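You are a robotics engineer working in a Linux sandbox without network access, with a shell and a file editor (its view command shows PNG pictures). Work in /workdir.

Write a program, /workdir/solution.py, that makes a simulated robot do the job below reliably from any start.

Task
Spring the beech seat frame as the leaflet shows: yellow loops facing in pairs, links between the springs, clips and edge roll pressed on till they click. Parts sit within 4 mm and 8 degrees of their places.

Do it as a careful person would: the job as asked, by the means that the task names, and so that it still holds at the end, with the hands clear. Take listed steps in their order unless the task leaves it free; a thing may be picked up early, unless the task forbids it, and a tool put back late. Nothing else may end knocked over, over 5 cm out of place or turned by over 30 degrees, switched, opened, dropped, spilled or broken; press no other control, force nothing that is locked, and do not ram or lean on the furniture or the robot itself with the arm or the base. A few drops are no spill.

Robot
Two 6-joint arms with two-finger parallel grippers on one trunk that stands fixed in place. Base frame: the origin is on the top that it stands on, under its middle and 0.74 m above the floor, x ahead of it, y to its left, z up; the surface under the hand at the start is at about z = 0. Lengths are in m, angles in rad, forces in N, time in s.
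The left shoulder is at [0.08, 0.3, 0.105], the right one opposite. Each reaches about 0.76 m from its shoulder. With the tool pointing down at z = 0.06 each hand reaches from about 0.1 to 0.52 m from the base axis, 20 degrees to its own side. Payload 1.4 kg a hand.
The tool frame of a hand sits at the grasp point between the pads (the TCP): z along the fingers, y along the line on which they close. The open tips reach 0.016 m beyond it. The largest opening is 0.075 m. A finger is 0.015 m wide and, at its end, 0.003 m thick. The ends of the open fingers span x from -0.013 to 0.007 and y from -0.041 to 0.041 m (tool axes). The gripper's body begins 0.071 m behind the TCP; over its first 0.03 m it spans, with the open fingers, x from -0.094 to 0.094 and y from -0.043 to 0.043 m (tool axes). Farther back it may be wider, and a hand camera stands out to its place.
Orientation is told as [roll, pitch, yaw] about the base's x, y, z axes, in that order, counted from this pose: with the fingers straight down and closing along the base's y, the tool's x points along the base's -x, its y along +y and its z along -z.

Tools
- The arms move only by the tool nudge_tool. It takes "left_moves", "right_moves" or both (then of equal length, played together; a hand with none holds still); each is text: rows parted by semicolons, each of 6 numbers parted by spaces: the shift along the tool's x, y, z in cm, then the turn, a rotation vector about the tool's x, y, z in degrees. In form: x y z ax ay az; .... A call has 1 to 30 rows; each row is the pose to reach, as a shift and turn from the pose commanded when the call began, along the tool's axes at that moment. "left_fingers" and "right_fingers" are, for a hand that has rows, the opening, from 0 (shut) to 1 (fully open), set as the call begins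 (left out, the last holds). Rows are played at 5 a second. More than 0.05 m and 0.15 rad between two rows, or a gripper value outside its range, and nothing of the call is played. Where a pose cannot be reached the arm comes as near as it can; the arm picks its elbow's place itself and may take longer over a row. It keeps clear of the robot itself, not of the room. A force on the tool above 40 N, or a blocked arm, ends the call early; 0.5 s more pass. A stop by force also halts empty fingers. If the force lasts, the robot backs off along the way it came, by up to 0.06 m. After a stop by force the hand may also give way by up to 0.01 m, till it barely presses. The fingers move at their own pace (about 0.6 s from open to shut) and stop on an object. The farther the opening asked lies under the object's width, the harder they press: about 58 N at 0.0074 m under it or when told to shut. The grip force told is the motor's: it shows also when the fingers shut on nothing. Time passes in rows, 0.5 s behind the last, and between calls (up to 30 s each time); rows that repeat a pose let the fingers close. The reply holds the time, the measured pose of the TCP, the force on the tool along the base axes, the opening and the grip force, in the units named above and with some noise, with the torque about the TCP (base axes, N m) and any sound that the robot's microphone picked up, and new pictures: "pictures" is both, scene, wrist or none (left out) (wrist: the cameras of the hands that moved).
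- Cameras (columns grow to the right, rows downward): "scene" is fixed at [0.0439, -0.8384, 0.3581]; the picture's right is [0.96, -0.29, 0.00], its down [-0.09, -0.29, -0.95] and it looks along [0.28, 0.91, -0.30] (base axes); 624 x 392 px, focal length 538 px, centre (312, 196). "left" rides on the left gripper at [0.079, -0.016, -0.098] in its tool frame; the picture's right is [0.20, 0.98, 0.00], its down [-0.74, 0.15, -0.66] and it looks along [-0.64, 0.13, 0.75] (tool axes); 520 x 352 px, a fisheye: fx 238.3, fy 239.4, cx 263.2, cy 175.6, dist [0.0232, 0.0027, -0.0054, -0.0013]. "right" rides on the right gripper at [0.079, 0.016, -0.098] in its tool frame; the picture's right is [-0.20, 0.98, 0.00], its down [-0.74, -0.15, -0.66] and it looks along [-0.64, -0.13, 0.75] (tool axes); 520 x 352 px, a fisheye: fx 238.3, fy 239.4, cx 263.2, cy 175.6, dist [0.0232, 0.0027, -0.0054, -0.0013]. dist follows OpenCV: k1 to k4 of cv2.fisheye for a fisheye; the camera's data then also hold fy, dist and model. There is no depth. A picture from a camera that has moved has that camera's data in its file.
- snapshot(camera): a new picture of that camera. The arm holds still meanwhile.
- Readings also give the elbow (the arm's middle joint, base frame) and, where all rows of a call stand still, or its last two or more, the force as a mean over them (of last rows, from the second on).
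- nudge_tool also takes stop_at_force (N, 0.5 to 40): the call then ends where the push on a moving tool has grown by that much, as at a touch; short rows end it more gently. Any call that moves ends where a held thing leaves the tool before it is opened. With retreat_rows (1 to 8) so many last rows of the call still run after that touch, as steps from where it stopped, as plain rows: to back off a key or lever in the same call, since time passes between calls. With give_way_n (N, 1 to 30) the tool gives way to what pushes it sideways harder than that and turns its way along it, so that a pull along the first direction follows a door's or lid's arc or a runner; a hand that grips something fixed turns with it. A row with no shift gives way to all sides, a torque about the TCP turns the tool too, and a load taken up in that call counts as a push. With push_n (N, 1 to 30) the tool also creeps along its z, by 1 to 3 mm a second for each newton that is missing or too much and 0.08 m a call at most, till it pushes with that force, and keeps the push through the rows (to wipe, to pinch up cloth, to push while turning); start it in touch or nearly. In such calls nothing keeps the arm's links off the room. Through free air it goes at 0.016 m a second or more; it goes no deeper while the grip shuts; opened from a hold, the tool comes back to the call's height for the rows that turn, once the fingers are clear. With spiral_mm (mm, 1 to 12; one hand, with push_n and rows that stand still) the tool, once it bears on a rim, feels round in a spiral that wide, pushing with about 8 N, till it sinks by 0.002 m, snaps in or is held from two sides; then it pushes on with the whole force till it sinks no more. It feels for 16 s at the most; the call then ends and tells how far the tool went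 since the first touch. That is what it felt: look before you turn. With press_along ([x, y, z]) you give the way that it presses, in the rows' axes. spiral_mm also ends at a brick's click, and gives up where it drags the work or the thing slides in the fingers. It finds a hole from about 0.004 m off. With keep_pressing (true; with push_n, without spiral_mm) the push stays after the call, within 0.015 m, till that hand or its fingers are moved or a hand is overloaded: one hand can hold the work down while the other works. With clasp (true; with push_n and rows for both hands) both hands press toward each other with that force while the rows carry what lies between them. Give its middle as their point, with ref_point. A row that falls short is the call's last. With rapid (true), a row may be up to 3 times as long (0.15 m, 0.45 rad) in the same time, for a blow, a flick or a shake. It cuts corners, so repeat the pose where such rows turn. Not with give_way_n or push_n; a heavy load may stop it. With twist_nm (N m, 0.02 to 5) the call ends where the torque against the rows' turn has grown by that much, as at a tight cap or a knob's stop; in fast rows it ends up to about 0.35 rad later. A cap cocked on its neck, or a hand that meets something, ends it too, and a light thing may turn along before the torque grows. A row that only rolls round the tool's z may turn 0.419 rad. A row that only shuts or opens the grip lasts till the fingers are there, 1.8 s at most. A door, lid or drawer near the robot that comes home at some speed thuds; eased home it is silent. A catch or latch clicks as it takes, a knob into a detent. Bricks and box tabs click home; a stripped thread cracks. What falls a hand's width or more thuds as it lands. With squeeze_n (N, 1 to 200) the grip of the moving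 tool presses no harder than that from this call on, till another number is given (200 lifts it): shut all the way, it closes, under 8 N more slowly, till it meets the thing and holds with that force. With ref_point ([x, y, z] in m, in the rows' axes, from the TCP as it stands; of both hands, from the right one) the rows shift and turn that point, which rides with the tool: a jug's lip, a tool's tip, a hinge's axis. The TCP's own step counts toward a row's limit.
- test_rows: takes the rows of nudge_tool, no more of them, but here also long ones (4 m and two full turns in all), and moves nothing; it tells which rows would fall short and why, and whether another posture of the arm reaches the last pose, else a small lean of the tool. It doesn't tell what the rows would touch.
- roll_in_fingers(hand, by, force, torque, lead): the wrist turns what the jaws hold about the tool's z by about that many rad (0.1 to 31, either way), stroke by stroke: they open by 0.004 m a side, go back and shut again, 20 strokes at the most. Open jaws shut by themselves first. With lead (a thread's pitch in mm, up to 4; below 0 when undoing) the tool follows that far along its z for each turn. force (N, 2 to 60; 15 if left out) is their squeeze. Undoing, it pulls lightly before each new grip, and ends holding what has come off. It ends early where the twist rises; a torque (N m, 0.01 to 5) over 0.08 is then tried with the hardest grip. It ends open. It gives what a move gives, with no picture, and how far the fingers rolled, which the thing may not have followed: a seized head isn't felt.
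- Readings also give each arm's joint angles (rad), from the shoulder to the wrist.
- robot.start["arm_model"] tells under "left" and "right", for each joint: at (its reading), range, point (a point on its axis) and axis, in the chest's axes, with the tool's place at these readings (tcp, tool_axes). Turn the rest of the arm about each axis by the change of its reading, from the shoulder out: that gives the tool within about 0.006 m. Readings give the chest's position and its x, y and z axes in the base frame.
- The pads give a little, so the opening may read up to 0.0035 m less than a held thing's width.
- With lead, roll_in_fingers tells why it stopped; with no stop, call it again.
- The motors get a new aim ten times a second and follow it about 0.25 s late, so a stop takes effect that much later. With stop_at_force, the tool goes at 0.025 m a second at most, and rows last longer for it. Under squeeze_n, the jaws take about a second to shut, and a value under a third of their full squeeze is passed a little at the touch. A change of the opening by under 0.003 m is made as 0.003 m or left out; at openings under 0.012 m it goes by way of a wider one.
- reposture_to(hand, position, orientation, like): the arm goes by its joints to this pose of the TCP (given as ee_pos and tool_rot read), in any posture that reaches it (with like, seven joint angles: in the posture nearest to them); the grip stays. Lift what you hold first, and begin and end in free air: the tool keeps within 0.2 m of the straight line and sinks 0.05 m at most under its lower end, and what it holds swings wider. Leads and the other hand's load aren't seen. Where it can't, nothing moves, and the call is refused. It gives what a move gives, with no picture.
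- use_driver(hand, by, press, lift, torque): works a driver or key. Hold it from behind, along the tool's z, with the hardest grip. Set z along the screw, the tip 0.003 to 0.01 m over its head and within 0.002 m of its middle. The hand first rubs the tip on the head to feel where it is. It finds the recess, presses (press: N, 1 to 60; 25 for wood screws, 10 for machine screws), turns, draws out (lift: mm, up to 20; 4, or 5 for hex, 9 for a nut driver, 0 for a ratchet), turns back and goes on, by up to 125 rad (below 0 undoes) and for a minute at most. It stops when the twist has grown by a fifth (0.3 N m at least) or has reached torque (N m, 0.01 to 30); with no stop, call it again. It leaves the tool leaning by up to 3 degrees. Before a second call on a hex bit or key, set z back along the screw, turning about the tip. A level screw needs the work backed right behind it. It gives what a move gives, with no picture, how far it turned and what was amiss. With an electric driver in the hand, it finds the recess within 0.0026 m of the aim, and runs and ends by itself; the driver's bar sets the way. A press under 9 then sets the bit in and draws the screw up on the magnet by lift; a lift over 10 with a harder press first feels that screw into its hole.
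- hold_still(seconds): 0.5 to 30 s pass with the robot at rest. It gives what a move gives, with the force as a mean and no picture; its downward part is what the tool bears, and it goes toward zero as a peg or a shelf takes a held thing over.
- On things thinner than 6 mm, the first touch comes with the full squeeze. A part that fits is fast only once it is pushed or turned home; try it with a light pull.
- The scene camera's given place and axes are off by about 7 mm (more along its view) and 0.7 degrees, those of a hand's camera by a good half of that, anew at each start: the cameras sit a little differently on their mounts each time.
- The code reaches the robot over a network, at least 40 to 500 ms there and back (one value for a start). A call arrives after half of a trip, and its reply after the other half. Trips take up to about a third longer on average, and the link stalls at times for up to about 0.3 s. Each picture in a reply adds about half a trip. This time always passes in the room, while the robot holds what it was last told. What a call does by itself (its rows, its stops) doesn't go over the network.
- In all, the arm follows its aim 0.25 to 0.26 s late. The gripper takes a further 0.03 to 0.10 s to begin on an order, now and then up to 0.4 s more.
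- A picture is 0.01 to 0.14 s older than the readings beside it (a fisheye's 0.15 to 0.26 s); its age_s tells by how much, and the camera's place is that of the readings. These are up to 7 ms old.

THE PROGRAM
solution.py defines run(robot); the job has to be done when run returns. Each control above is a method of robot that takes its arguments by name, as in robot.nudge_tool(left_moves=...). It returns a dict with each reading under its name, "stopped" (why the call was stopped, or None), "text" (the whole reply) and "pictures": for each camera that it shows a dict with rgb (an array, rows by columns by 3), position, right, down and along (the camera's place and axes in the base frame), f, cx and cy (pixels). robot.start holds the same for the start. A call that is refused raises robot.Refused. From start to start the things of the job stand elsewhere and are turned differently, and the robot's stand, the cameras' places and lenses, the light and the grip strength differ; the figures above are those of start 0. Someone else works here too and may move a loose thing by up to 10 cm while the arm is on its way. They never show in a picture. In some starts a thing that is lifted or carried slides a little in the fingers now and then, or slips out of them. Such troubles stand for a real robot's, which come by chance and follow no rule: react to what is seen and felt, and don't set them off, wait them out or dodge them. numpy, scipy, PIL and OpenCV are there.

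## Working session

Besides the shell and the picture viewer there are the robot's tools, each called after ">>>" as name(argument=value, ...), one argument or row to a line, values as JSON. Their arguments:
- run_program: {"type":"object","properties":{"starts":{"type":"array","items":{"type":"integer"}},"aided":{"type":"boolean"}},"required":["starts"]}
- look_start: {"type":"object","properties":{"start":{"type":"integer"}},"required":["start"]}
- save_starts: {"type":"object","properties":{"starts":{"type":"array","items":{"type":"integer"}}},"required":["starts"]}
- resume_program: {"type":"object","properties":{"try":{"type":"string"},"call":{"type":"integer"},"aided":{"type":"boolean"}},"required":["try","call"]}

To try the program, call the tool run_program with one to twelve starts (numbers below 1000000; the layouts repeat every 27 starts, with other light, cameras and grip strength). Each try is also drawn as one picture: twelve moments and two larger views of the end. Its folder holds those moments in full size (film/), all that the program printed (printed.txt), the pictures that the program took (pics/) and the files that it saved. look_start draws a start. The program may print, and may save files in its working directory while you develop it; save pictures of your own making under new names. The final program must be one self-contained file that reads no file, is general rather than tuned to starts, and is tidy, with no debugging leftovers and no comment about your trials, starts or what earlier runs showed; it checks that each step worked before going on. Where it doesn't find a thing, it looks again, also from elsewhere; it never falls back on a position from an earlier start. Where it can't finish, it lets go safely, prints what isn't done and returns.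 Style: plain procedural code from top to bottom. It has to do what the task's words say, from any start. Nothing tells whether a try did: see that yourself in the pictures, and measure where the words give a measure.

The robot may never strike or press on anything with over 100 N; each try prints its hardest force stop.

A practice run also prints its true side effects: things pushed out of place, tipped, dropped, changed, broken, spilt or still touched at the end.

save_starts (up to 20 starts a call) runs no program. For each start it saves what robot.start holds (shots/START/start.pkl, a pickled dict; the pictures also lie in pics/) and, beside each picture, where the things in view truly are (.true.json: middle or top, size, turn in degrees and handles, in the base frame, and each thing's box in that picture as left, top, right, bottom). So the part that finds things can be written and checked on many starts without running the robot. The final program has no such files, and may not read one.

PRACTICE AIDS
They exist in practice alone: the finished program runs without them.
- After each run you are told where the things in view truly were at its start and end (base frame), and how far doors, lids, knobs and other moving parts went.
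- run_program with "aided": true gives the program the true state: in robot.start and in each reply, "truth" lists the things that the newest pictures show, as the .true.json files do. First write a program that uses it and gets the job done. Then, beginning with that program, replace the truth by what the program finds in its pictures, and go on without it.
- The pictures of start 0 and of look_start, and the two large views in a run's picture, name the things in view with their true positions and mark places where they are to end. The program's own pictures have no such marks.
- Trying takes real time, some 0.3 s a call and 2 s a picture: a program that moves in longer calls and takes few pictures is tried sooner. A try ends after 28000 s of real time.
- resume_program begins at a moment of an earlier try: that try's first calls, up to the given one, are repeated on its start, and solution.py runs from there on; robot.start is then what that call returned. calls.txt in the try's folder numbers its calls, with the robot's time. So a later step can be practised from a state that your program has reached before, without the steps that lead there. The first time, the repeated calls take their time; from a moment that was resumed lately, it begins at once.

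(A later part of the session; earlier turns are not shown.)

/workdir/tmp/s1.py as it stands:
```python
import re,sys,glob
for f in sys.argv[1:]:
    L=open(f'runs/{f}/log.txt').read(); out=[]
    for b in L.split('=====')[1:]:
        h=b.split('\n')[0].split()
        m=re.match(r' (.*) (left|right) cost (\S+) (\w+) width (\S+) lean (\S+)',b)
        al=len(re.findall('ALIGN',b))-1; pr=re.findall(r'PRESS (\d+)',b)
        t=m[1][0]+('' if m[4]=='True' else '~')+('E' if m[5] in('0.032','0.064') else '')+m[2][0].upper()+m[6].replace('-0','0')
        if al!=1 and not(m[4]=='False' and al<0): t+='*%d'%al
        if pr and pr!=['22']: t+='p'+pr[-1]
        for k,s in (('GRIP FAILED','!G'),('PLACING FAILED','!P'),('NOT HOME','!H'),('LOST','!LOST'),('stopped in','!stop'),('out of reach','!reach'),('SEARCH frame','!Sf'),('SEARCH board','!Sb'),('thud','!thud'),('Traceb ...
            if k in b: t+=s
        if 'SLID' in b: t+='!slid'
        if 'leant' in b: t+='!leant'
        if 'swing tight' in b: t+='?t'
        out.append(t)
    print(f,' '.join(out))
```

>>> run_program(
  starts=[7,8,10,12,13,14,15,16,17,19,20,21],
)

```text
start 7: the program ran to its end; ended at 1039 s after 392 calls; force stops 0; side effects: none; picture: runs/023_start7/film.png
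truly, at the start (base frame, m): beech seat frame middle [0.367, 0.252, 0.022], turned -93.0 degrees; zigzag spring middle [0.209, 0.589, 0.01], turned 5.0 degrees; zigzag spring middle [0.319, 0.564, 0.01], turned -20.0 degrees; zigzag spring middle [0.432, 0.594, 0.01], turned 2.0 degrees; zigzag spring middle [0.6, 0.654, 0.01], turned 14.0 degrees; spring link middle [0.359, -0.099, 0.01], turned -75.0 degrees; spring link middle [0.531, -0.188, 0.01], turned -94.0 degrees; spring link middle [0.563, -0.05, 0.01], turned 132.0 degrees; spring link middle [0.427, -0.223, 0.01], turned -48.0 degrees; spring clip middle [0.18, -0.079, 0.019], turned -64.0 degrees; spring clip middle [0.2, -0.121, 0.019], turned -64.0 degrees; spring clip middle [0.22, -0.162, 0.019], turned -64.0 degrees; spring clip middle [0.24, -0.203, 0.019], turned -64.0 degrees; spring clip middle [0.231, -0.055, 0.019], turned -64.0 degrees; spring clip middle [0.251, -0.096, 0.019], turned -64.0 degrees; spring clip middle [0.271, -0.138, 0.019], turned -64.0 degrees
truly, at the end (base frame, m): beech seat frame middle [0.367, 0.252, 0.022], turned -93.0 degrees; zigzag spring middle [0.382, 0.344, 0.038], turned -94.0 degrees; zigzag spring middle [0.375, 0.221, 0.038], turned -94.0 degrees; zigzag spring middle [0.379, 0.283, 0.038], turned 86.0 degrees; zigzag spring middle [0.372, 0.161, 0.038], turned 87.0 degrees; spring link middle [0.381, 0.315, 0.048], turned 87.0 degrees; spring link middle [0.374, 0.19, 0.048], turned -93.0 degrees; spring link middle [0.353, 0.255, 0.048], turned -94.0 degrees; spring link middle [0.4, 0.25, 0.048], turned 86.0 degrees; spring clip middle [0.489, 0.276, 0.031], turned 87.0 degrees; spring clip middle [0.493, 0.338, 0.031], turned 86.0 degrees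; spring clip middle [0.273, 0.351, 0.031], turned 86.0 degrees; spring clip middle [0.481, 0.152, 0.031], turned -94.0 degrees; spring clip middle [0.485, 0.214, 0.031], turned -94.0 degrees; spring clip middle [0.265, 0.228, 0.031], turned 87.0 degrees; spring clip middle [0.269, 0.29, 0.031], turned -94.0 degrees

start 8: the program ran to its end; ended at 888 s after 366 calls; force stops 0; side effects: none; picture: runs/023_start8/film.png
truly, at the start (base frame, m): beech seat frame middle [0.308, 0.037, 0.022], turned -84.0 degrees; zigzag spring middle [0.238, 0.393, 0.01], turned 15.0 degrees; zigzag spring middle [0.344, 0.386, 0.01], turned 3.0 degrees; zigzag spring middle [0.419, 0.365, 0.01], turned 0.0 degrees; zigzag spring middle [0.523, 0.351, 0.01], turned -7.0 degrees; spring link middle [0.446, -0.305, 0.01], turned -97.0 degrees; spring link middle [0.375, -0.411, 0.01], turned 108.0 degrees; spring link middle [0.397, -0.289, 0.01], turned -112.0 degrees; spring link middle [0.519, -0.388, 0.01], turned -77.0 degrees; spring clip middle [0.213, -0.276, 0.019], turned -116.0 degrees; spring clip middle [0.193, -0.317, 0.019], turned -116.0 degrees; spring clip middle [0.172, -0.358, 0.019], turned -116.0 degrees; spring clip middle [0.152, -0.4, 0.019], turned -116.0 degrees; spring clip middle [0.263, -0.301, 0.019], turned -116.0 degrees; spring clip middle [0.243, -0.342, 0.019], turned -116.0 degrees; spring clip middle [0.223, -0.383, 0.019], turned -116.0 degrees
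truly, at the end (base frame, m): beech seat frame middle [0.308, 0.037, 0.022], turned -84.0 degrees; zigzag spring middle [0.32, 0.006, 0.038], turned -84.0 degrees; zigzag spring middle [0.307, 0.129, 0.038], turned -84.0 degrees; zigzag spring middle [0.314, 0.066, 0.038], turned 95.0 degrees; zigzag spring middle [0.327, -0.054, 0.038], turned 96.0 degrees; spring link middle [0.292, 0.033, 0.048], turned -83.0 degrees; spring link middle [0.323, -0.026, 0.048], turned -83.0 degrees; spring link middle [0.31, 0.098, 0.048], turned -84.0 degrees; spring link middle [0.342, 0.037, 0.048], turned 97.0 degrees; spring clip middle [0.424, 0.08, 0.031], turned -84.0 degrees; spring clip middle [0.417, 0.142, 0.031], turned -84.0 degrees; edge roll middle [0.173, 0.023, 0.045], turned 96.0 degrees; clip block middle [0.208, -0.35, 0.01], turned -116.0 degrees; wing nut middle [0.24, -0.772, 0.01], turned -90.0 degrees; turned leg middle [0.389, -0.851, 0.096], turned 90.0 degrees; glide block middle [0.3, -0.88, 0.009], turned -90.0 degrees

start 10: the program ran to its end; ended at 1112 s after 376 calls; force stops 0; side effects: none; picture: runs/023_start10/film.png
truly, at the start (base frame, m): beech seat frame middle [0.384, 0.225, 0.022], turned -85.0 degrees; zigzag spring middle [0.146, 0.545, 0.01], turned 29.0 degrees; zigzag spring middle [0.301, 0.598, 0.01], turned -2.0 degrees; zigzag spring middle [0.395, 0.576, 0.01], turned 11.0 degrees; zigzag spring middle [0.545, 0.567, 0.01], turned 163.0 degrees; spring link middle [0.416, -0.053, 0.01], turned -107.0 degrees; spring link middle [0.444, -0.195, 0.01], turned -68.0 degrees; spring link middle [0.526, -0.047, 0.01], turned -112.0 degrees; spring link middle [0.606, -0.175, 0.01], turned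 -65.0 degrees; spring clip middle [0.258, -0.094, 0.019], turned -80.0 degrees; spring clip middle [0.266, -0.14, 0.019], turned -80.0 degrees; spring clip middle [0.274, -0.185, 0.019], turned -80.0 degrees; spring clip middle [0.281, -0.23, 0.019], turned -80.0 degrees; spring clip middle [0.313, -0.085, 0.019], turned -80.0 degrees; spring clip middle [0.321, -0.13, 0.019], turned -80.0 degrees; spring clip middle [0.329, -0.176, 0.019], turned -80.0 degrees
truly, at the end (base frame, m): beech seat frame middle [0.384, 0.225, 0.022], turned -85.0 degrees; zigzag spring middle [0.385, 0.32, 0.038], turned -85.0 degrees; zigzag spring middle [0.397, 0.196, 0.038], turned -85.0 degrees; zigzag spring middle [0.392, 0.257, 0.038], turned 95.0 degrees; zigzag spring middle [0.402, 0.135, 0.038], turned 95.0 degrees; spring link middle [0.388, 0.288, 0.048], turned -85.0 degrees; spring link middle [0.371, 0.224, 0.048], turned -86.0 degrees; spring link middle [0.399, 0.166, 0.048], turned -85.0 degrees; spring link middle [0.42, 0.229, 0.048], turned 95.0 degrees; spring clip middle [0.282, 0.248, 0.031], turned 95.0 degrees; spring clip middle [0.507, 0.205, 0.031], turned -86.0 degrees; spring clip middle [0.293, 0.124, 0.031], turned -84.0 degrees; spring clip middle [0.501, 0.267, 0.031], turned -85.0 degrees; spring clip middle [0.276, 0.309, 0.031], turned 96.0 degrees; spring clip middle [0.512, 0.143, 0.031], turned -84.0 degrees; spring clip middle [0.287, 0.186, 0.031], turned -85.0 degrees

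start 12: the program ran to its end; ended at 1029 s after 360 calls; force stops 0; side effects: none; picture: runs/023_start12/film.png
truly, at the start (base frame, m): beech seat frame middle [0.317, 0.186, 0.022], turned -80.0 degrees; zigzag spring middle [0.217, 0.534, 0.01], turned 11.0 degrees; zigzag spring middle [0.319, 0.554, 0.01], turned 9.0 degrees; zigzag spring middle [0.419, 0.509, 0.01], turned -1.0 degrees; zigzag spring middle [0.574, 0.513, 0.01], turned 37.0 degrees; spring link middle [0.533, -0.107, 0.01], turned -81.0 degrees; spring link middle [0.387, -0.237, 0.01], turned -117.0 degrees; spring link middle [0.397, -0.146, 0.01], turned -63.0 degrees; spring link middle [0.514, -0.229, 0.01], turned -118.0 degrees; spring clip middle [0.248, -0.104, 0.019], turned -118.0 degrees; spring clip middle [0.226, -0.145, 0.019], turned -118.0 degrees; spring clip middle [0.204, -0.185, 0.019], turned -118.0 degrees; spring clip middle [0.183, -0.226, 0.019], turned -118.0 degrees; spring clip middle [0.297, -0.13, 0.019], turned -118.0 degrees; spring clip middle [0.275, -0.171, 0.019], turned -118.0 degrees; spring clip middle [0.254, -0.212, 0.019], turned -118.0 degrees
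truly, at the end (base frame, m): beech seat frame middle [0.317, 0.186, 0.022], turned -80.0 degrees; zigzag spring middle [0.309, 0.279, 0.038], turned -80.0 degrees; zigzag spring middle [0.322, 0.217, 0.038], turned 101.0 degrees; zigzag spring middle [0.333, 0.157, 0.038], turned -79.0 degrees; zigzag spring middle [0.343, 0.096, 0.038], turned 100.0 degrees; spring link middle [0.351, 0.192, 0.048], turned 99.0 degrees; spring link middle [0.338, 0.126, 0.048], turned -81.0 degrees; spring link middle [0.316, 0.248, 0.048], turned -78.0 degrees; spring link middle [0.305, 0.182, 0.048], turned -80.0 degrees; spring clip middle [0.202, 0.26, 0.031], turned -80.0 degrees; spring clip middle [0.44, 0.177, 0.031], turned -80.0 degrees; spring clip middle [0.451, 0.116, 0.031], turned -80.0 degrees; spring clip middle [0.234, 0.077, 0.031], turned -81.0 degrees; spring clip middle [0.43, 0.238, 0.031], turned -80.0 degrees; spring clip middle [0.223, 0.138, 0.031], turned -81.0 degrees; spring clip middle [0.212, 0.199, 0.031], turned -80.0 degrees

start 13: the program ran to its end; ended at 912 s after 315 calls; force stops 0; side effects: none; picture: runs/023_start13/film.png
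truly, at the start (base frame, m): beech seat frame middle [0.39, 0.144, 0.022], turned -87.0 degrees; zigzag spring middle [0.243, 0.443, 0.01], turned -11.0 degrees; zigzag spring middle [0.347, 0.491, 0.01], turned 5.0 degrees; zigzag spring middle [0.425, 0.509, 0.01], turned 1.0 degrees; zigzag spring middle [0.51, 0.475, 0.01], turned -5.0 degrees; spring link middle [0.413, -0.193, 0.01], turned -86.0 degrees; spring link middle [0.551, -0.275, 0.01], turned -107.0 degrees; spring link middle [0.591, -0.144, 0.01], turned -117.0 degrees; spring link middle [0.459, -0.329, 0.01], turned 88.0 degrees; spring clip middle [0.3, -0.201, 0.019], turned -97.0 degrees; spring clip middle [0.294, -0.246, 0.019], turned -97.0 degrees; spring clip middle [0.289, -0.292, 0.019], turned -97.0 degrees; spring clip middle [0.283, -0.338, 0.019], turned -97.0 degrees; spring clip middle [0.356, -0.207, 0.019], turned -97.0 degrees; spring clip middle [0.35, -0.253, 0.019], turned -97.0 degrees; spring clip middle [0.345, -0.299, 0.019], turned -97.0 degrees
truly, at the end (base frame, m): beech seat frame middle [0.39, 0.144, 0.022], turned -87.0 degrees; zigzag spring middle [0.393, 0.238, 0.038], turned -87.0 degrees; zigzag spring middle [0.401, 0.115, 0.038], turned -87.0 degrees; zigzag spring middle [0.397, 0.175, 0.038], turned 93.0 degrees; zigzag spring middle [0.406, 0.052, 0.038], turned 93.0 degrees; spring link middle [0.413, -0.193, 0.01], turned -86.0 degrees; spring link middle [0.551, -0.275, 0.01], turned -107.0 degrees; spring link middle [0.591, -0.144, 0.01], turned -117.0 degrees; spring link middle [0.459, -0.329, 0.01], turned 88.0 degrees; spring clip middle [0.512, 0.12, 0.031], turned -87.0 degrees; spring clip middle [0.508, 0.182, 0.031], turned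 -87.0 degrees; spring clip middle [0.284, 0.231, 0.031], turned -87.0 degrees; spring clip middle [0.288, 0.169, 0.031], turned 94.0 degrees; spring clip middle [0.516, 0.059, 0.031], turned -87.0 degrees; spring clip middle [0.292, 0.107, 0.031], turned -86.0 degrees; spring clip middle [0.296, 0.045, 0.031], turned -86.0 degrees
Not done: the link at x = -0.062, y = 0.000 on the frame.
Not done: the link at x = 0.062, y = 0.000 on the frame.
Not done: the link at x = 0.000, y = -0.025 on the frame.
Not done: the link at x = 0.000, y = 0.025 on the frame.
Not done: the edge roll at x = 0.000, y = -0.146 on the frame.

start 14: the program ran to its end; ended at 1026 s after 384 calls; force stops 0; side effects: none; picture: runs/023_start14/film.png
truly, at the start (base frame, m): beech seat frame middle [0.395, 0.076, 0.022], turned -97.0 degrees; zigzag spring middle [0.165, 0.319, 0.01], turned -4.0 degrees; zigzag spring middle [0.274, 0.443, 0.01], turned -14.0 degrees; zigzag spring middle [0.408, 0.411, 0.01], turned 5.0 degrees; zigzag spring middle [0.508, 0.434, 0.01], turned -1.0 degrees; spring link middle [0.41, -0.24, 0.01], turned 18.0 degrees; spring link middle [0.529, -0.362, 0.01], turned -94.0 degrees; spring link middle [0.529, -0.234, 0.01], turned -72.0 degrees; spring link middle [0.629, -0.317, 0.01], turned -103.0 degrees; spring clip middle [0.267, -0.256, 0.019], turned -88.0 degrees; spring clip middle [0.269, -0.302, 0.019], turned -88.0 degrees; spring clip middle [0.27, -0.348, 0.019], turned -88.0 degrees; spring clip middle [0.272, -0.394, 0.019], turned -88.0 degrees; spring clip middle [0.323, -0.254, 0.019], turned -88.0 degrees; spring clip middle [0.325, -0.3, 0.019], turned -88.0 degrees; spring clip middle [0.326, -0.346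, 0.019], turned -88.0 degrees
truly, at the end (base frame, m): beech seat frame middle [0.395, 0.076, 0.022], turned -97.0 degrees; zigzag spring middle [0.393, -0.016, 0.038], turned 83.0 degrees; zigzag spring middle [0.401, 0.045, 0.038], turned -97.0 degrees; zigzag spring middle [0.415, 0.167, 0.038], turned -97.0 degrees; zigzag spring middle [0.408, 0.104, 0.038], turned 82.0 degrees; spring link middle [0.411, 0.135, 0.048], turned 83.0 degrees; spring link middle [0.38, 0.08, 0.048], turned 84.0 degrees; spring link middle [0.397, 0.014, 0.048], turned 83.0 degrees; spring link middle [0.43, 0.072, 0.048], turned -97.0 degrees; spring clip middle [0.525, 0.154, 0.031], turned -97.0 degrees; spring clip middle [0.518, 0.092, 0.031], turned -97.0 degrees; spring clip middle [0.503, -0.031, 0.031], turned -97.0 degrees; spring clip middle [0.51, 0.031, 0.031], turned -97.0 degrees; edge roll middle [0.26, 0.092, 0.045], turned 83.0 degrees; clip block middle [0.297, -0.323, 0.01], turned -88.0 degrees; wing nut middle [0.24, -0.722, 0.01], turned -90.0 degrees

start 15: the program ran to its end; ended at 1066 s after 364 calls; force stops 0; side effects: none; picture: runs/023_start15/film.png
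truly, at the start (base frame, m): beech seat frame middle [0.304, 0.156, 0.022], turned 5.0 degrees; zigzag spring middle [0.163, 0.454, 0.01], turned 6.0 degrees; zigzag spring middle [0.288, 0.489, 0.01], turned -6.0 degrees; zigzag spring middle [0.394, 0.46, 0.01], turned -6.0 degrees; zigzag spring middle [0.515, 0.47, 0.01], turned -27.0 degrees; spring link middle [0.428, -0.199, 0.01], turned -34.0 degrees; spring link middle [0.414, -0.287, 0.01], turned -129.0 degrees; spring link middle [0.506, -0.079, 0.01], turned -91.0 degrees; spring link middle [0.498, -0.188, 0.01], turned -75.0 degrees; spring clip middle [0.275, -0.186, 0.019], turned -110.0 degrees; spring clip middle [0.26, -0.229, 0.019], turned -110.0 degrees; spring clip middle [0.244, -0.272, 0.019], turned -110.0 degrees; spring clip middle [0.228, -0.315, 0.019], turned -110.0 degrees; spring clip middle [0.328, -0.205, 0.019], turned -110.0 degrees; spring clip middle [0.312, -0.248, 0.019], turned -110.0 degrees; spring clip middle [0.297, -0.291, 0.019], turned -110.0 degrees
truly, at the end (base frame, m): beech seat frame middle [0.304, 0.156, 0.022], turned 5.0 degrees; zigzag spring middle [0.273, 0.162, 0.038], turned -175.0 degrees; zigzag spring middle [0.333, 0.168, 0.038], turned 5.0 degrees; zigzag spring middle [0.212, 0.157, 0.038], turned 5.0 degrees; zigzag spring middle [0.397, 0.174, 0.038], turned -175.0 degrees; spring link middle [0.305, 0.141, 0.048], turned 5.0 degrees; spring link middle [0.242, 0.158, 0.048], turned 5.0 degrees; spring link middle [0.302, 0.189, 0.048], turned -175.0 degrees; spring link middle [0.365, 0.171, 0.048], turned -175.0 degrees; spring clip middle [0.262, 0.273, 0.031], turned -175.0 degrees; spring clip middle [0.386, 0.284, 0.031], turned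 5.0 degrees; spring clip middle [0.405, 0.064, 0.031], turned -174.0 degrees; spring clip middle [0.282, 0.053, 0.031], turned 5.0 degrees; spring clip middle [0.324, 0.279, 0.031], turned -175.0 degrees; spring clip middle [0.201, 0.268, 0.031], turned 6.0 degrees; spring clip middle [0.344, 0.059, 0.031], turned 5.0 degrees

start 16: the program ran to its end; ended at 972 s after 351 calls; force stops 0; side effects: none; picture: runs/023_start16/film.png
truly, at the start (base frame, m): beech seat frame middle [0.423, 0.12, 0.022], turned -93.0 degrees; zigzag spring middle [0.207, 0.461, 0.01], turned -28.0 degrees; zigzag spring middle [0.355, 0.5, 0.01], turned 0.0 degrees; zigzag spring middle [0.433, 0.479, 0.01], turned -1.0 degrees; zigzag spring middle [0.526, 0.447, 0.01], turned 1.0 degrees; spring link middle [0.527, -0.196, 0.01], turned -89.0 degrees; spring link middle [0.543, -0.284, 0.01], turned -109.0 degrees; spring link middle [0.431, -0.237, 0.01], turned -82.0 degrees; spring link middle [0.598, -0.202, 0.01], turned -109.0 degrees; spring clip middle [0.273, -0.22, 0.019], turned -80.0 degrees; spring clip middle [0.281, -0.265, 0.019], turned -80.0 degrees; spring clip middle [0.288, -0.311, 0.019], turned -80.0 degrees; spring clip middle [0.296, -0.356, 0.019], turned -80.0 degrees; spring clip middle [0.328, -0.21, 0.019], turned -80.0 degrees; spring clip middle [0.336, -0.256, 0.019], turned -80.0 degrees; spring clip middle [0.344, -0.301, 0.019], turned -80.0 degrees
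truly, at the end (base frame, m): beech seat frame middle [0.423, 0.12, 0.022], turned -93.0 degrees; zigzag spring middle [0.436, 0.212, 0.038], turned -93.0 degrees; zigzag spring middle [0.435, 0.153, 0.038], turned 87.0 degrees; zigzag spring middle [0.431, 0.089, 0.038], turned -93.0 degrees; zigzag spring middle [0.429, 0.027, 0.038], turned 88.0 degrees; spring link middle [0.527, -0.196, 0.01], turned -89.0 degrees; spring link middle [0.43, 0.058, 0.048], turned -92.0 degrees; spring link middle [0.431, -0.237, 0.01], turned -82.0 degrees; spring link middle [0.435, 0.183, 0.048], turned -92.0 degrees; spring clip middle [0.327, 0.218, 0.031], turned -93.0 degrees; spring clip middle [0.545, 0.146, 0.031], turned -92.0 degrees; spring clip middle [0.324, 0.156, 0.031], turned 87.0 degrees; spring clip middle [0.547, 0.208, 0.031], turned -93.0 degrees; spring clip middle [0.319, 0.032, 0.031], turned -92.0 degrees; spring clip middle [0.539, 0.022, 0.031], turned -93.0 degrees; spring clip middle [0.542, 0.084, 0.031], turned -93.0 degrees
Not done: the link at x = 0.000, y = -0.025 on the frame.
Not done: the link at x = 0.000, y = 0.025 on the frame.
Not done: the edge roll at x = 0.000, y = -0.146 on the frame.

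start 17: the program ran to its end; ended at 1026 s after 385 calls; force stops 0; side effects: none; picture: runs/023_start17/film.png
truly, at the start (base frame, m): beech seat frame middle [0.335, 0.223, 0.022], turned -170.0 degrees; zigzag spring middle [0.246, 0.531, 0.01], turned -15.0 degrees; zigzag spring middle [0.355, 0.576, 0.01], turned 1.0 degrees; zigzag spring middle [0.419, 0.565, 0.01], turned 0.0 degrees; zigzag spring middle [0.493, 0.561, 0.01], turned -1.0 degrees; spring link middle [0.392, -0.07, 0.01], turned 107.0 degrees; spring link middle [0.409, -0.203, 0.01], turned -99.0 degrees; spring link middle [0.549, -0.106, 0.01], turned -65.0 degrees; spring link middle [0.481, -0.198, 0.01], turned -90.0 degrees; spring clip middle [0.127, -0.068, 0.019], turned -65.0 degrees; spring clip middle [0.147, -0.11, 0.019], turned -65.0 degrees; spring clip middle [0.167, -0.151, 0.019], turned -65.0 degrees; spring clip middle [0.186, -0.193, 0.019], turned -65.0 degrees; spring clip middle [0.178, -0.044, 0.019], turned -65.0 degrees; spring clip middle [0.198, -0.086, 0.019], turned -65.0 degrees; spring clip middle [0.217, -0.127, 0.019], turned -65.0 degrees
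truly, at the end (base frame, m): beech seat frame middle [0.335, 0.223, 0.022], turned -170.0 degrees; zigzag spring middle [0.306, 0.208, 0.038], turned -170.0 degrees; zigzag spring middle [0.367, 0.219, 0.038], turned 10.0 degrees; zigzag spring middle [0.245, 0.198, 0.038], turned 10.0 degrees; zigzag spring middle [0.428, 0.229, 0.038], turned -170.0 degrees; spring link middle [0.398, 0.223, 0.048], turned -170.0 degrees; spring link middle [0.276, 0.203, 0.048], turned 10.0 degrees; spring link middle [0.332, 0.237, 0.048], turned -170.0 degrees; spring link middle [0.342, 0.189, 0.048], turned -170.0 degrees; spring clip middle [0.348, 0.327, 0.031], turned -170.0 degrees; spring clip middle [0.409, 0.338, 0.031], turned 10.0 degrees; spring clip middle [0.386, 0.11, 0.031], turned 10.0 degrees; spring clip middle [0.447, 0.12, 0.031], turned 10.0 degrees; spring clip middle [0.226, 0.306, 0.031], turned -170.0 degrees; spring clip middle [0.287, 0.316, 0.031], turned -170.0 degrees; edge roll middle [0.311, 0.356, 0.045], turned 10.0 degrees

start 19: the program ran to its end; ended at 960 s after 367 calls; force stops 0; side effects: none; picture: runs/023_start19/film.png
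truly, at the start (base frame, m): beech seat frame middle [0.397, 0.236, 0.022], turned -92.0 degrees; zigzag spring middle [0.188, 0.496, 0.01], turned 3.0 degrees; zigzag spring middle [0.329, 0.547, 0.01], turned -175.0 degrees; zigzag spring middle [0.403, 0.575, 0.01], turned -1.0 degrees; zigzag spring middle [0.516, 0.563, 0.01], turned -1.0 degrees; spring link middle [0.377, -0.111, 0.01], turned -95.0 degrees; spring link middle [0.446, -0.175, 0.01], turned -92.0 degrees; spring link middle [0.553, -0.106, 0.01], turned -79.0 degrees; spring link middle [0.421, -0.257, 0.01], turned 150.0 degrees; spring clip middle [0.222, -0.147, 0.019], turned -83.0 degrees; spring clip middle [0.228, -0.192, 0.019], turned -83.0 degrees; spring clip middle [0.233, -0.238, 0.019], turned -83.0 degrees; spring clip middle [0.273, -0.094, 0.019], turned -83.0 degrees; spring clip middle [0.278, -0.14, 0.019], turned -83.0 degrees; spring clip middle [0.284, -0.186, 0.019], turned -83.0 degrees; spring clip middle [0.289, -0.231, 0.019], turned -83.0 degrees
truly, at the end (base frame, m): beech seat frame middle [0.397, 0.236, 0.022], turned -92.0 degrees; zigzag spring middle [0.411, 0.329, 0.038], turned -92.0 degrees; zigzag spring middle [0.407, 0.206, 0.038], turned -93.0 degrees; zigzag spring middle [0.404, 0.143, 0.038], turned 88.0 degrees; zigzag spring middle [0.408, 0.268, 0.038], turned 88.0 degrees; spring link middle [0.41, 0.299, 0.048], turned 89.0 degrees; spring link middle [0.406, 0.174, 0.048], turned -92.0 degrees; spring link middle [0.433, 0.236, 0.048], turned -92.0 degrees; spring link middle [0.382, 0.238, 0.048], turned 88.0 degrees; spring clip middle [0.519, 0.263, 0.031], turned -92.0 degrees; spring clip middle [0.516, 0.201, 0.031], turned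 -92.0 degrees; spring clip middle [0.296, 0.208, 0.031], turned -91.0 degrees; spring clip middle [0.514, 0.139, 0.031], turned -92.0 degrees; spring clip middle [0.298, 0.27, 0.031], turned 88.0 degrees; spring clip middle [0.3, 0.332, 0.031], turned 88.0 degrees; spring clip middle [0.294, 0.146, 0.031], turned 89.0 degrees

start 20: the program ran to its end; ended at 909 s after 369 calls; force stops 0; side effects: wstool leg2 tipped; wstool leg2 was pushed out of place; picture: runs/023_start20/film.png
truly, at the start (base frame, m): beech seat frame middle [0.331, 0.212, 0.022], turned -173.0 degrees; zigzag spring middle [0.101, 0.529, 0.01], turned 7.0 degrees; zigzag spring middle [0.248, 0.561, 0.01], turned 27.0 degrees; zigzag spring middle [0.374, 0.6, 0.01], turned 1.0 degrees; zigzag spring middle [0.46, 0.585, 0.01], turned 8.0 degrees; spring link middle [0.353, -0.092, 0.01], turned -98.0 degrees; spring link middle [0.515, -0.133, 0.01], turned 72.0 degrees; spring link middle [0.424, -0.071, 0.01], turned 133.0 degrees; spring link middle [0.44, -0.232, 0.01], turned -112.0 degrees; spring clip middle [0.16, -0.071, 0.019], turned -72.0 degrees; spring clip middle [0.174, -0.115, 0.019], turned -72.0 degrees; spring clip middle [0.188, -0.159, 0.019], turned -72.0 degrees; spring clip middle [0.202, -0.203, 0.019], turned -72.0 degrees; spring clip middle [0.213, -0.054, 0.019], turned -72.0 degrees; spring clip middle [0.227, -0.098, 0.019], turned -72.0 degrees; spring clip middle [0.241, -0.142, 0.019], turned -72.0 degrees
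truly, at the end (base frame, m): beech seat frame middle [0.33, 0.212, 0.022], turned -173.0 degrees; zigzag spring middle [0.424, 0.213, 0.038], turned -173.0 degrees; zigzag spring middle [0.3, 0.198, 0.038], turned -174.0 degrees; zigzag spring middle [0.362, 0.205, 0.038], turned 7.0 degrees; zigzag spring middle [0.24, 0.191, 0.038], turned 7.0 degrees; spring link middle [0.393, 0.209, 0.048], turned 6.0 degrees; spring link middle [0.328, 0.226, 0.048], turned 7.0 degrees; spring link middle [0.271, 0.195, 0.048], turned -173.0 degrees; spring link middle [0.333, 0.177, 0.048], turned -174.0 degrees; spring clip middle [0.375, 0.096, 0.031], turned 7.0 degrees; spring clip middle [0.288, 0.308, 0.031], turned 7.0 degrees; spring clip middle [0.227, 0.301, 0.031], turned 7.0 degrees; spring clip middle [0.437, 0.103, 0.031], turned 7.0 degrees; spring clip middle [0.35, 0.315, 0.031], turned 7.0 degrees; spring clip middle [0.314, 0.089, 0.031], turned 7.0 degrees; edge roll middle [0.315, 0.346, 0.045], turned 7.0 degrees

start 21: the program ran to its end; ended at 823 s after 344 calls; force stops 0; side effects: none; picture: runs/023_start21/film.png
truly, at the start (base frame, m): beech seat frame middle [0.339, 0.043, 0.022], turned -77.0 degrees; zigzag spring middle [0.156, 0.362, 0.01], turned -178.0 degrees; zigzag spring middle [0.273, 0.368, 0.01], turned 7.0 degrees; zigzag spring middle [0.39, 0.377, 0.01], turned -1.0 degrees; zigzag spring middle [0.515, 0.407, 0.01], turned -171.0 degrees; spring link middle [0.542, -0.26, 0.01], turned -72.0 degrees; spring link middle [0.364, -0.274, 0.01], turned 52.0 degrees; spring link middle [0.467, -0.257, 0.01], turned -74.0 degrees; spring link middle [0.486, -0.372, 0.01], turned -124.0 degrees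; spring clip middle [0.188, -0.3, 0.019], turned -79.0 degrees; spring clip middle [0.197, -0.346, 0.019], turned -79.0 degrees; spring clip middle [0.205, -0.391, 0.019], turned -79.0 degrees; spring clip middle [0.235, -0.245, 0.019], turned -79.0 degrees; spring clip middle [0.243, -0.29, 0.019], turned -79.0 degrees; spring clip middle [0.252, -0.335, 0.019], turned -79.0 degrees; spring clip middle [0.26, -0.38, 0.019], turned -79.0 degrees
truly, at the end (base frame, m): beech seat frame middle [0.339, 0.043, 0.022], turned -77.0 degrees; zigzag spring middle [0.368, -0.045, 0.038], turned 103.0 degrees; zigzag spring middle [0.354, 0.015, 0.038], turned -77.0 degrees; zigzag spring middle [0.327, 0.136, 0.038], turned -77.0 degrees; zigzag spring middle [0.341, 0.075, 0.038], turned 102.0 degrees; spring link middle [0.371, 0.051, 0.048], turned 102.0 degrees; spring link middle [0.333, 0.106, 0.048], turned 102.0 degrees; spring link middle [0.322, 0.039, 0.048], turned 102.0 degrees; spring link middle [0.36, -0.015, 0.048], turned -77.0 degrees; spring clip middle [0.463, 0.04, 0.031], turned 103.0 degrees; spring clip middle [0.477, -0.021, 0.031], turned -77.0 degrees; spring clip middle [0.221, 0.112, 0.031], turned 102.0 degrees; spring clip middle [0.449, 0.1, 0.031], turned -77.0 degrees; spring clip middle [0.436, 0.16, 0.031], turned -78.0 degrees; spring clip middle [0.248, -0.009, 0.031], turned -78.0 degrees; spring clip middle [0.262, -0.069, 0.031], turned -77.0 degrees
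```

```bash
cd /workdir; sed -i "s/if re.search(r'held \\\\(.\*\\\\) \\\\(',b): t+='!slid'/if 'SLID' in b: t+='!slid'\n        if 'leant' in b: t+='!leant'\n        if 'swing tight' in b: t+='?t'/" tmp/s1.py; python3 tmp/s1.py $(cd runs; ls -d 023_*)
```

```text
023_start10 sL0?t sL0 sL35 sL5 cER30?t cEL30?t cEL25 cL-10 cR20*2?t cL-5?t cL15 cL10 l~R25?t lL5?t lL-10*-1!G lL35 l~ER30?t lL-5*2?t l~R0?t lL0?t eL5
023_start12 sL0?t sL0 s~L25 sL0 sL-5 cER25*3?t cL20?t cEL10 cL20 cR20?t cL15?t cL15 cR10?t lL25?t lR25?t l~R-20 lL5?t lR30?t eL0p29?t
023_start13 sL5?t sL0 s~L15 sL10?t sL5 c~R15 cL15?t c~R15 cL25*2?t c~R15 cL15?t c~R15 cL5?t cEL30*2 cER25 cR20*2 cR15*2 lL-5*-1 lL-5*-1 lL-5*-1 lL-5*-1 lL-5*-1 lL-5*-1 lL-5*-1 lL-5*-1 lL-5*-1 lL-5*-1?t
023_start14 sL15*2 sL5 s~L-35!P!reach sL20 sL10*2 c~R0 cL20 c~R0 cL20 cR35*2 cER25 cR25*3 cR-10 cR10 cR0 lR35 lR15 lER30*-1!G lER30*2 lR20 eR10*3p29
023_start15 sL0?t sL0 s~L15 sL0 sL-10 cR35!stop cL40?t cEL35 cL30 cER20*3 cER5 cR10 cR5 l~R0 lL15 lR-10*3 lR-25 lR25 eR5
023_start16 sL10 sL0 s~L15 sL15*2 sL-5 c~R5 cL15 c~R5 cL25 c~R5 cL20 cR35*3!stop cEL30*3 cR-15 cR15*3 cR5 l~R15!G l~R-10!G lR45*-1!G lR45 lR25*-1!G lR25 lR30*-1 lR30*-1 lR30*-1 lR30*-1 lR30*-1 lR30*-1 lR30*-1 lR30*-1 lR30*-1 lR30*-1
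023_start17 s~L20?t sL10 sL0 sL10 sL5 cEL20 cEL15 cR15*2?t cL-5?t cL0 cR10?t cL0?t cL0 l~R5?t lL5?t lL20 l~ER20?t lL5?t l~R0?t lL5?t eL10p29
023_start19 sL0*2?t sL0 sL20*2 sL5 cEL30 cEL25 cEL20 cL15 cL-5 cR-10*2?t cL15?t cL15 lR40*2?t lL20?t l~R0?t lL0?t l~ER20?t lL-5?t eL10p29
023_start20 s~L0?t sL0 sL0 sL10 sL0 cER10?t cR15 cL0?t cL-5*2 cL0 cL0 cL0*2 cL0 lL15 lL10 l~R15?t lL0?t l~R0?t lL0?t eL0p29
023_start21 sL10 sL0 s~L-35 sL15*2 sL15 cEL35 cER-30 cER-30 cR30 cER10*2 cR5 cR0 cR0 lR20 lR10 lR20 lR10*-1!G lR10*-1!G lR10 eR0*2p29
023_start7 sL0*2?t sL0 s~L45 sL0!H sL-5 sL15 cEL25*2 cER20?t cEL15?t cEL15 cL10 cL0 cL10 cL10 lR40?t lL15?t l~ER30?t lL0?t l~R0?t lL0*-1!G?t lL20 eL5
023_start8 sL5 sL0*2 s~L0 sL5*2 s~L10 sL15 c~R0 cL5 cER30 cR-20*3 cR20 cER5 cER0*2 cR10 cR0 lR20 lR10 lR15 lR10 eR5p29
```

```bash
cd /workdir && wc -l src/*.py && ls runs | tail -20
```

```text
  122 src/a_geom.py
  132 src/b_shapes.py
  231 src/c_sight.py
   66 src/d_calib.py
   91 src/e_plan.py
  182 src/f_move.py
  199 src/g_world.py
  199 src/h_handle.py
  140 src/z_main.py
 1362 total
020_start0
020_start1
020_start5
020_start6
021_start18
021_start6
021_start9
022_start18
023_start10
023_start12
023_start13
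023_start14
023_start15
023_start16
023_start17
023_start19
023_start20
023_start21
023_start7
023_start8
```

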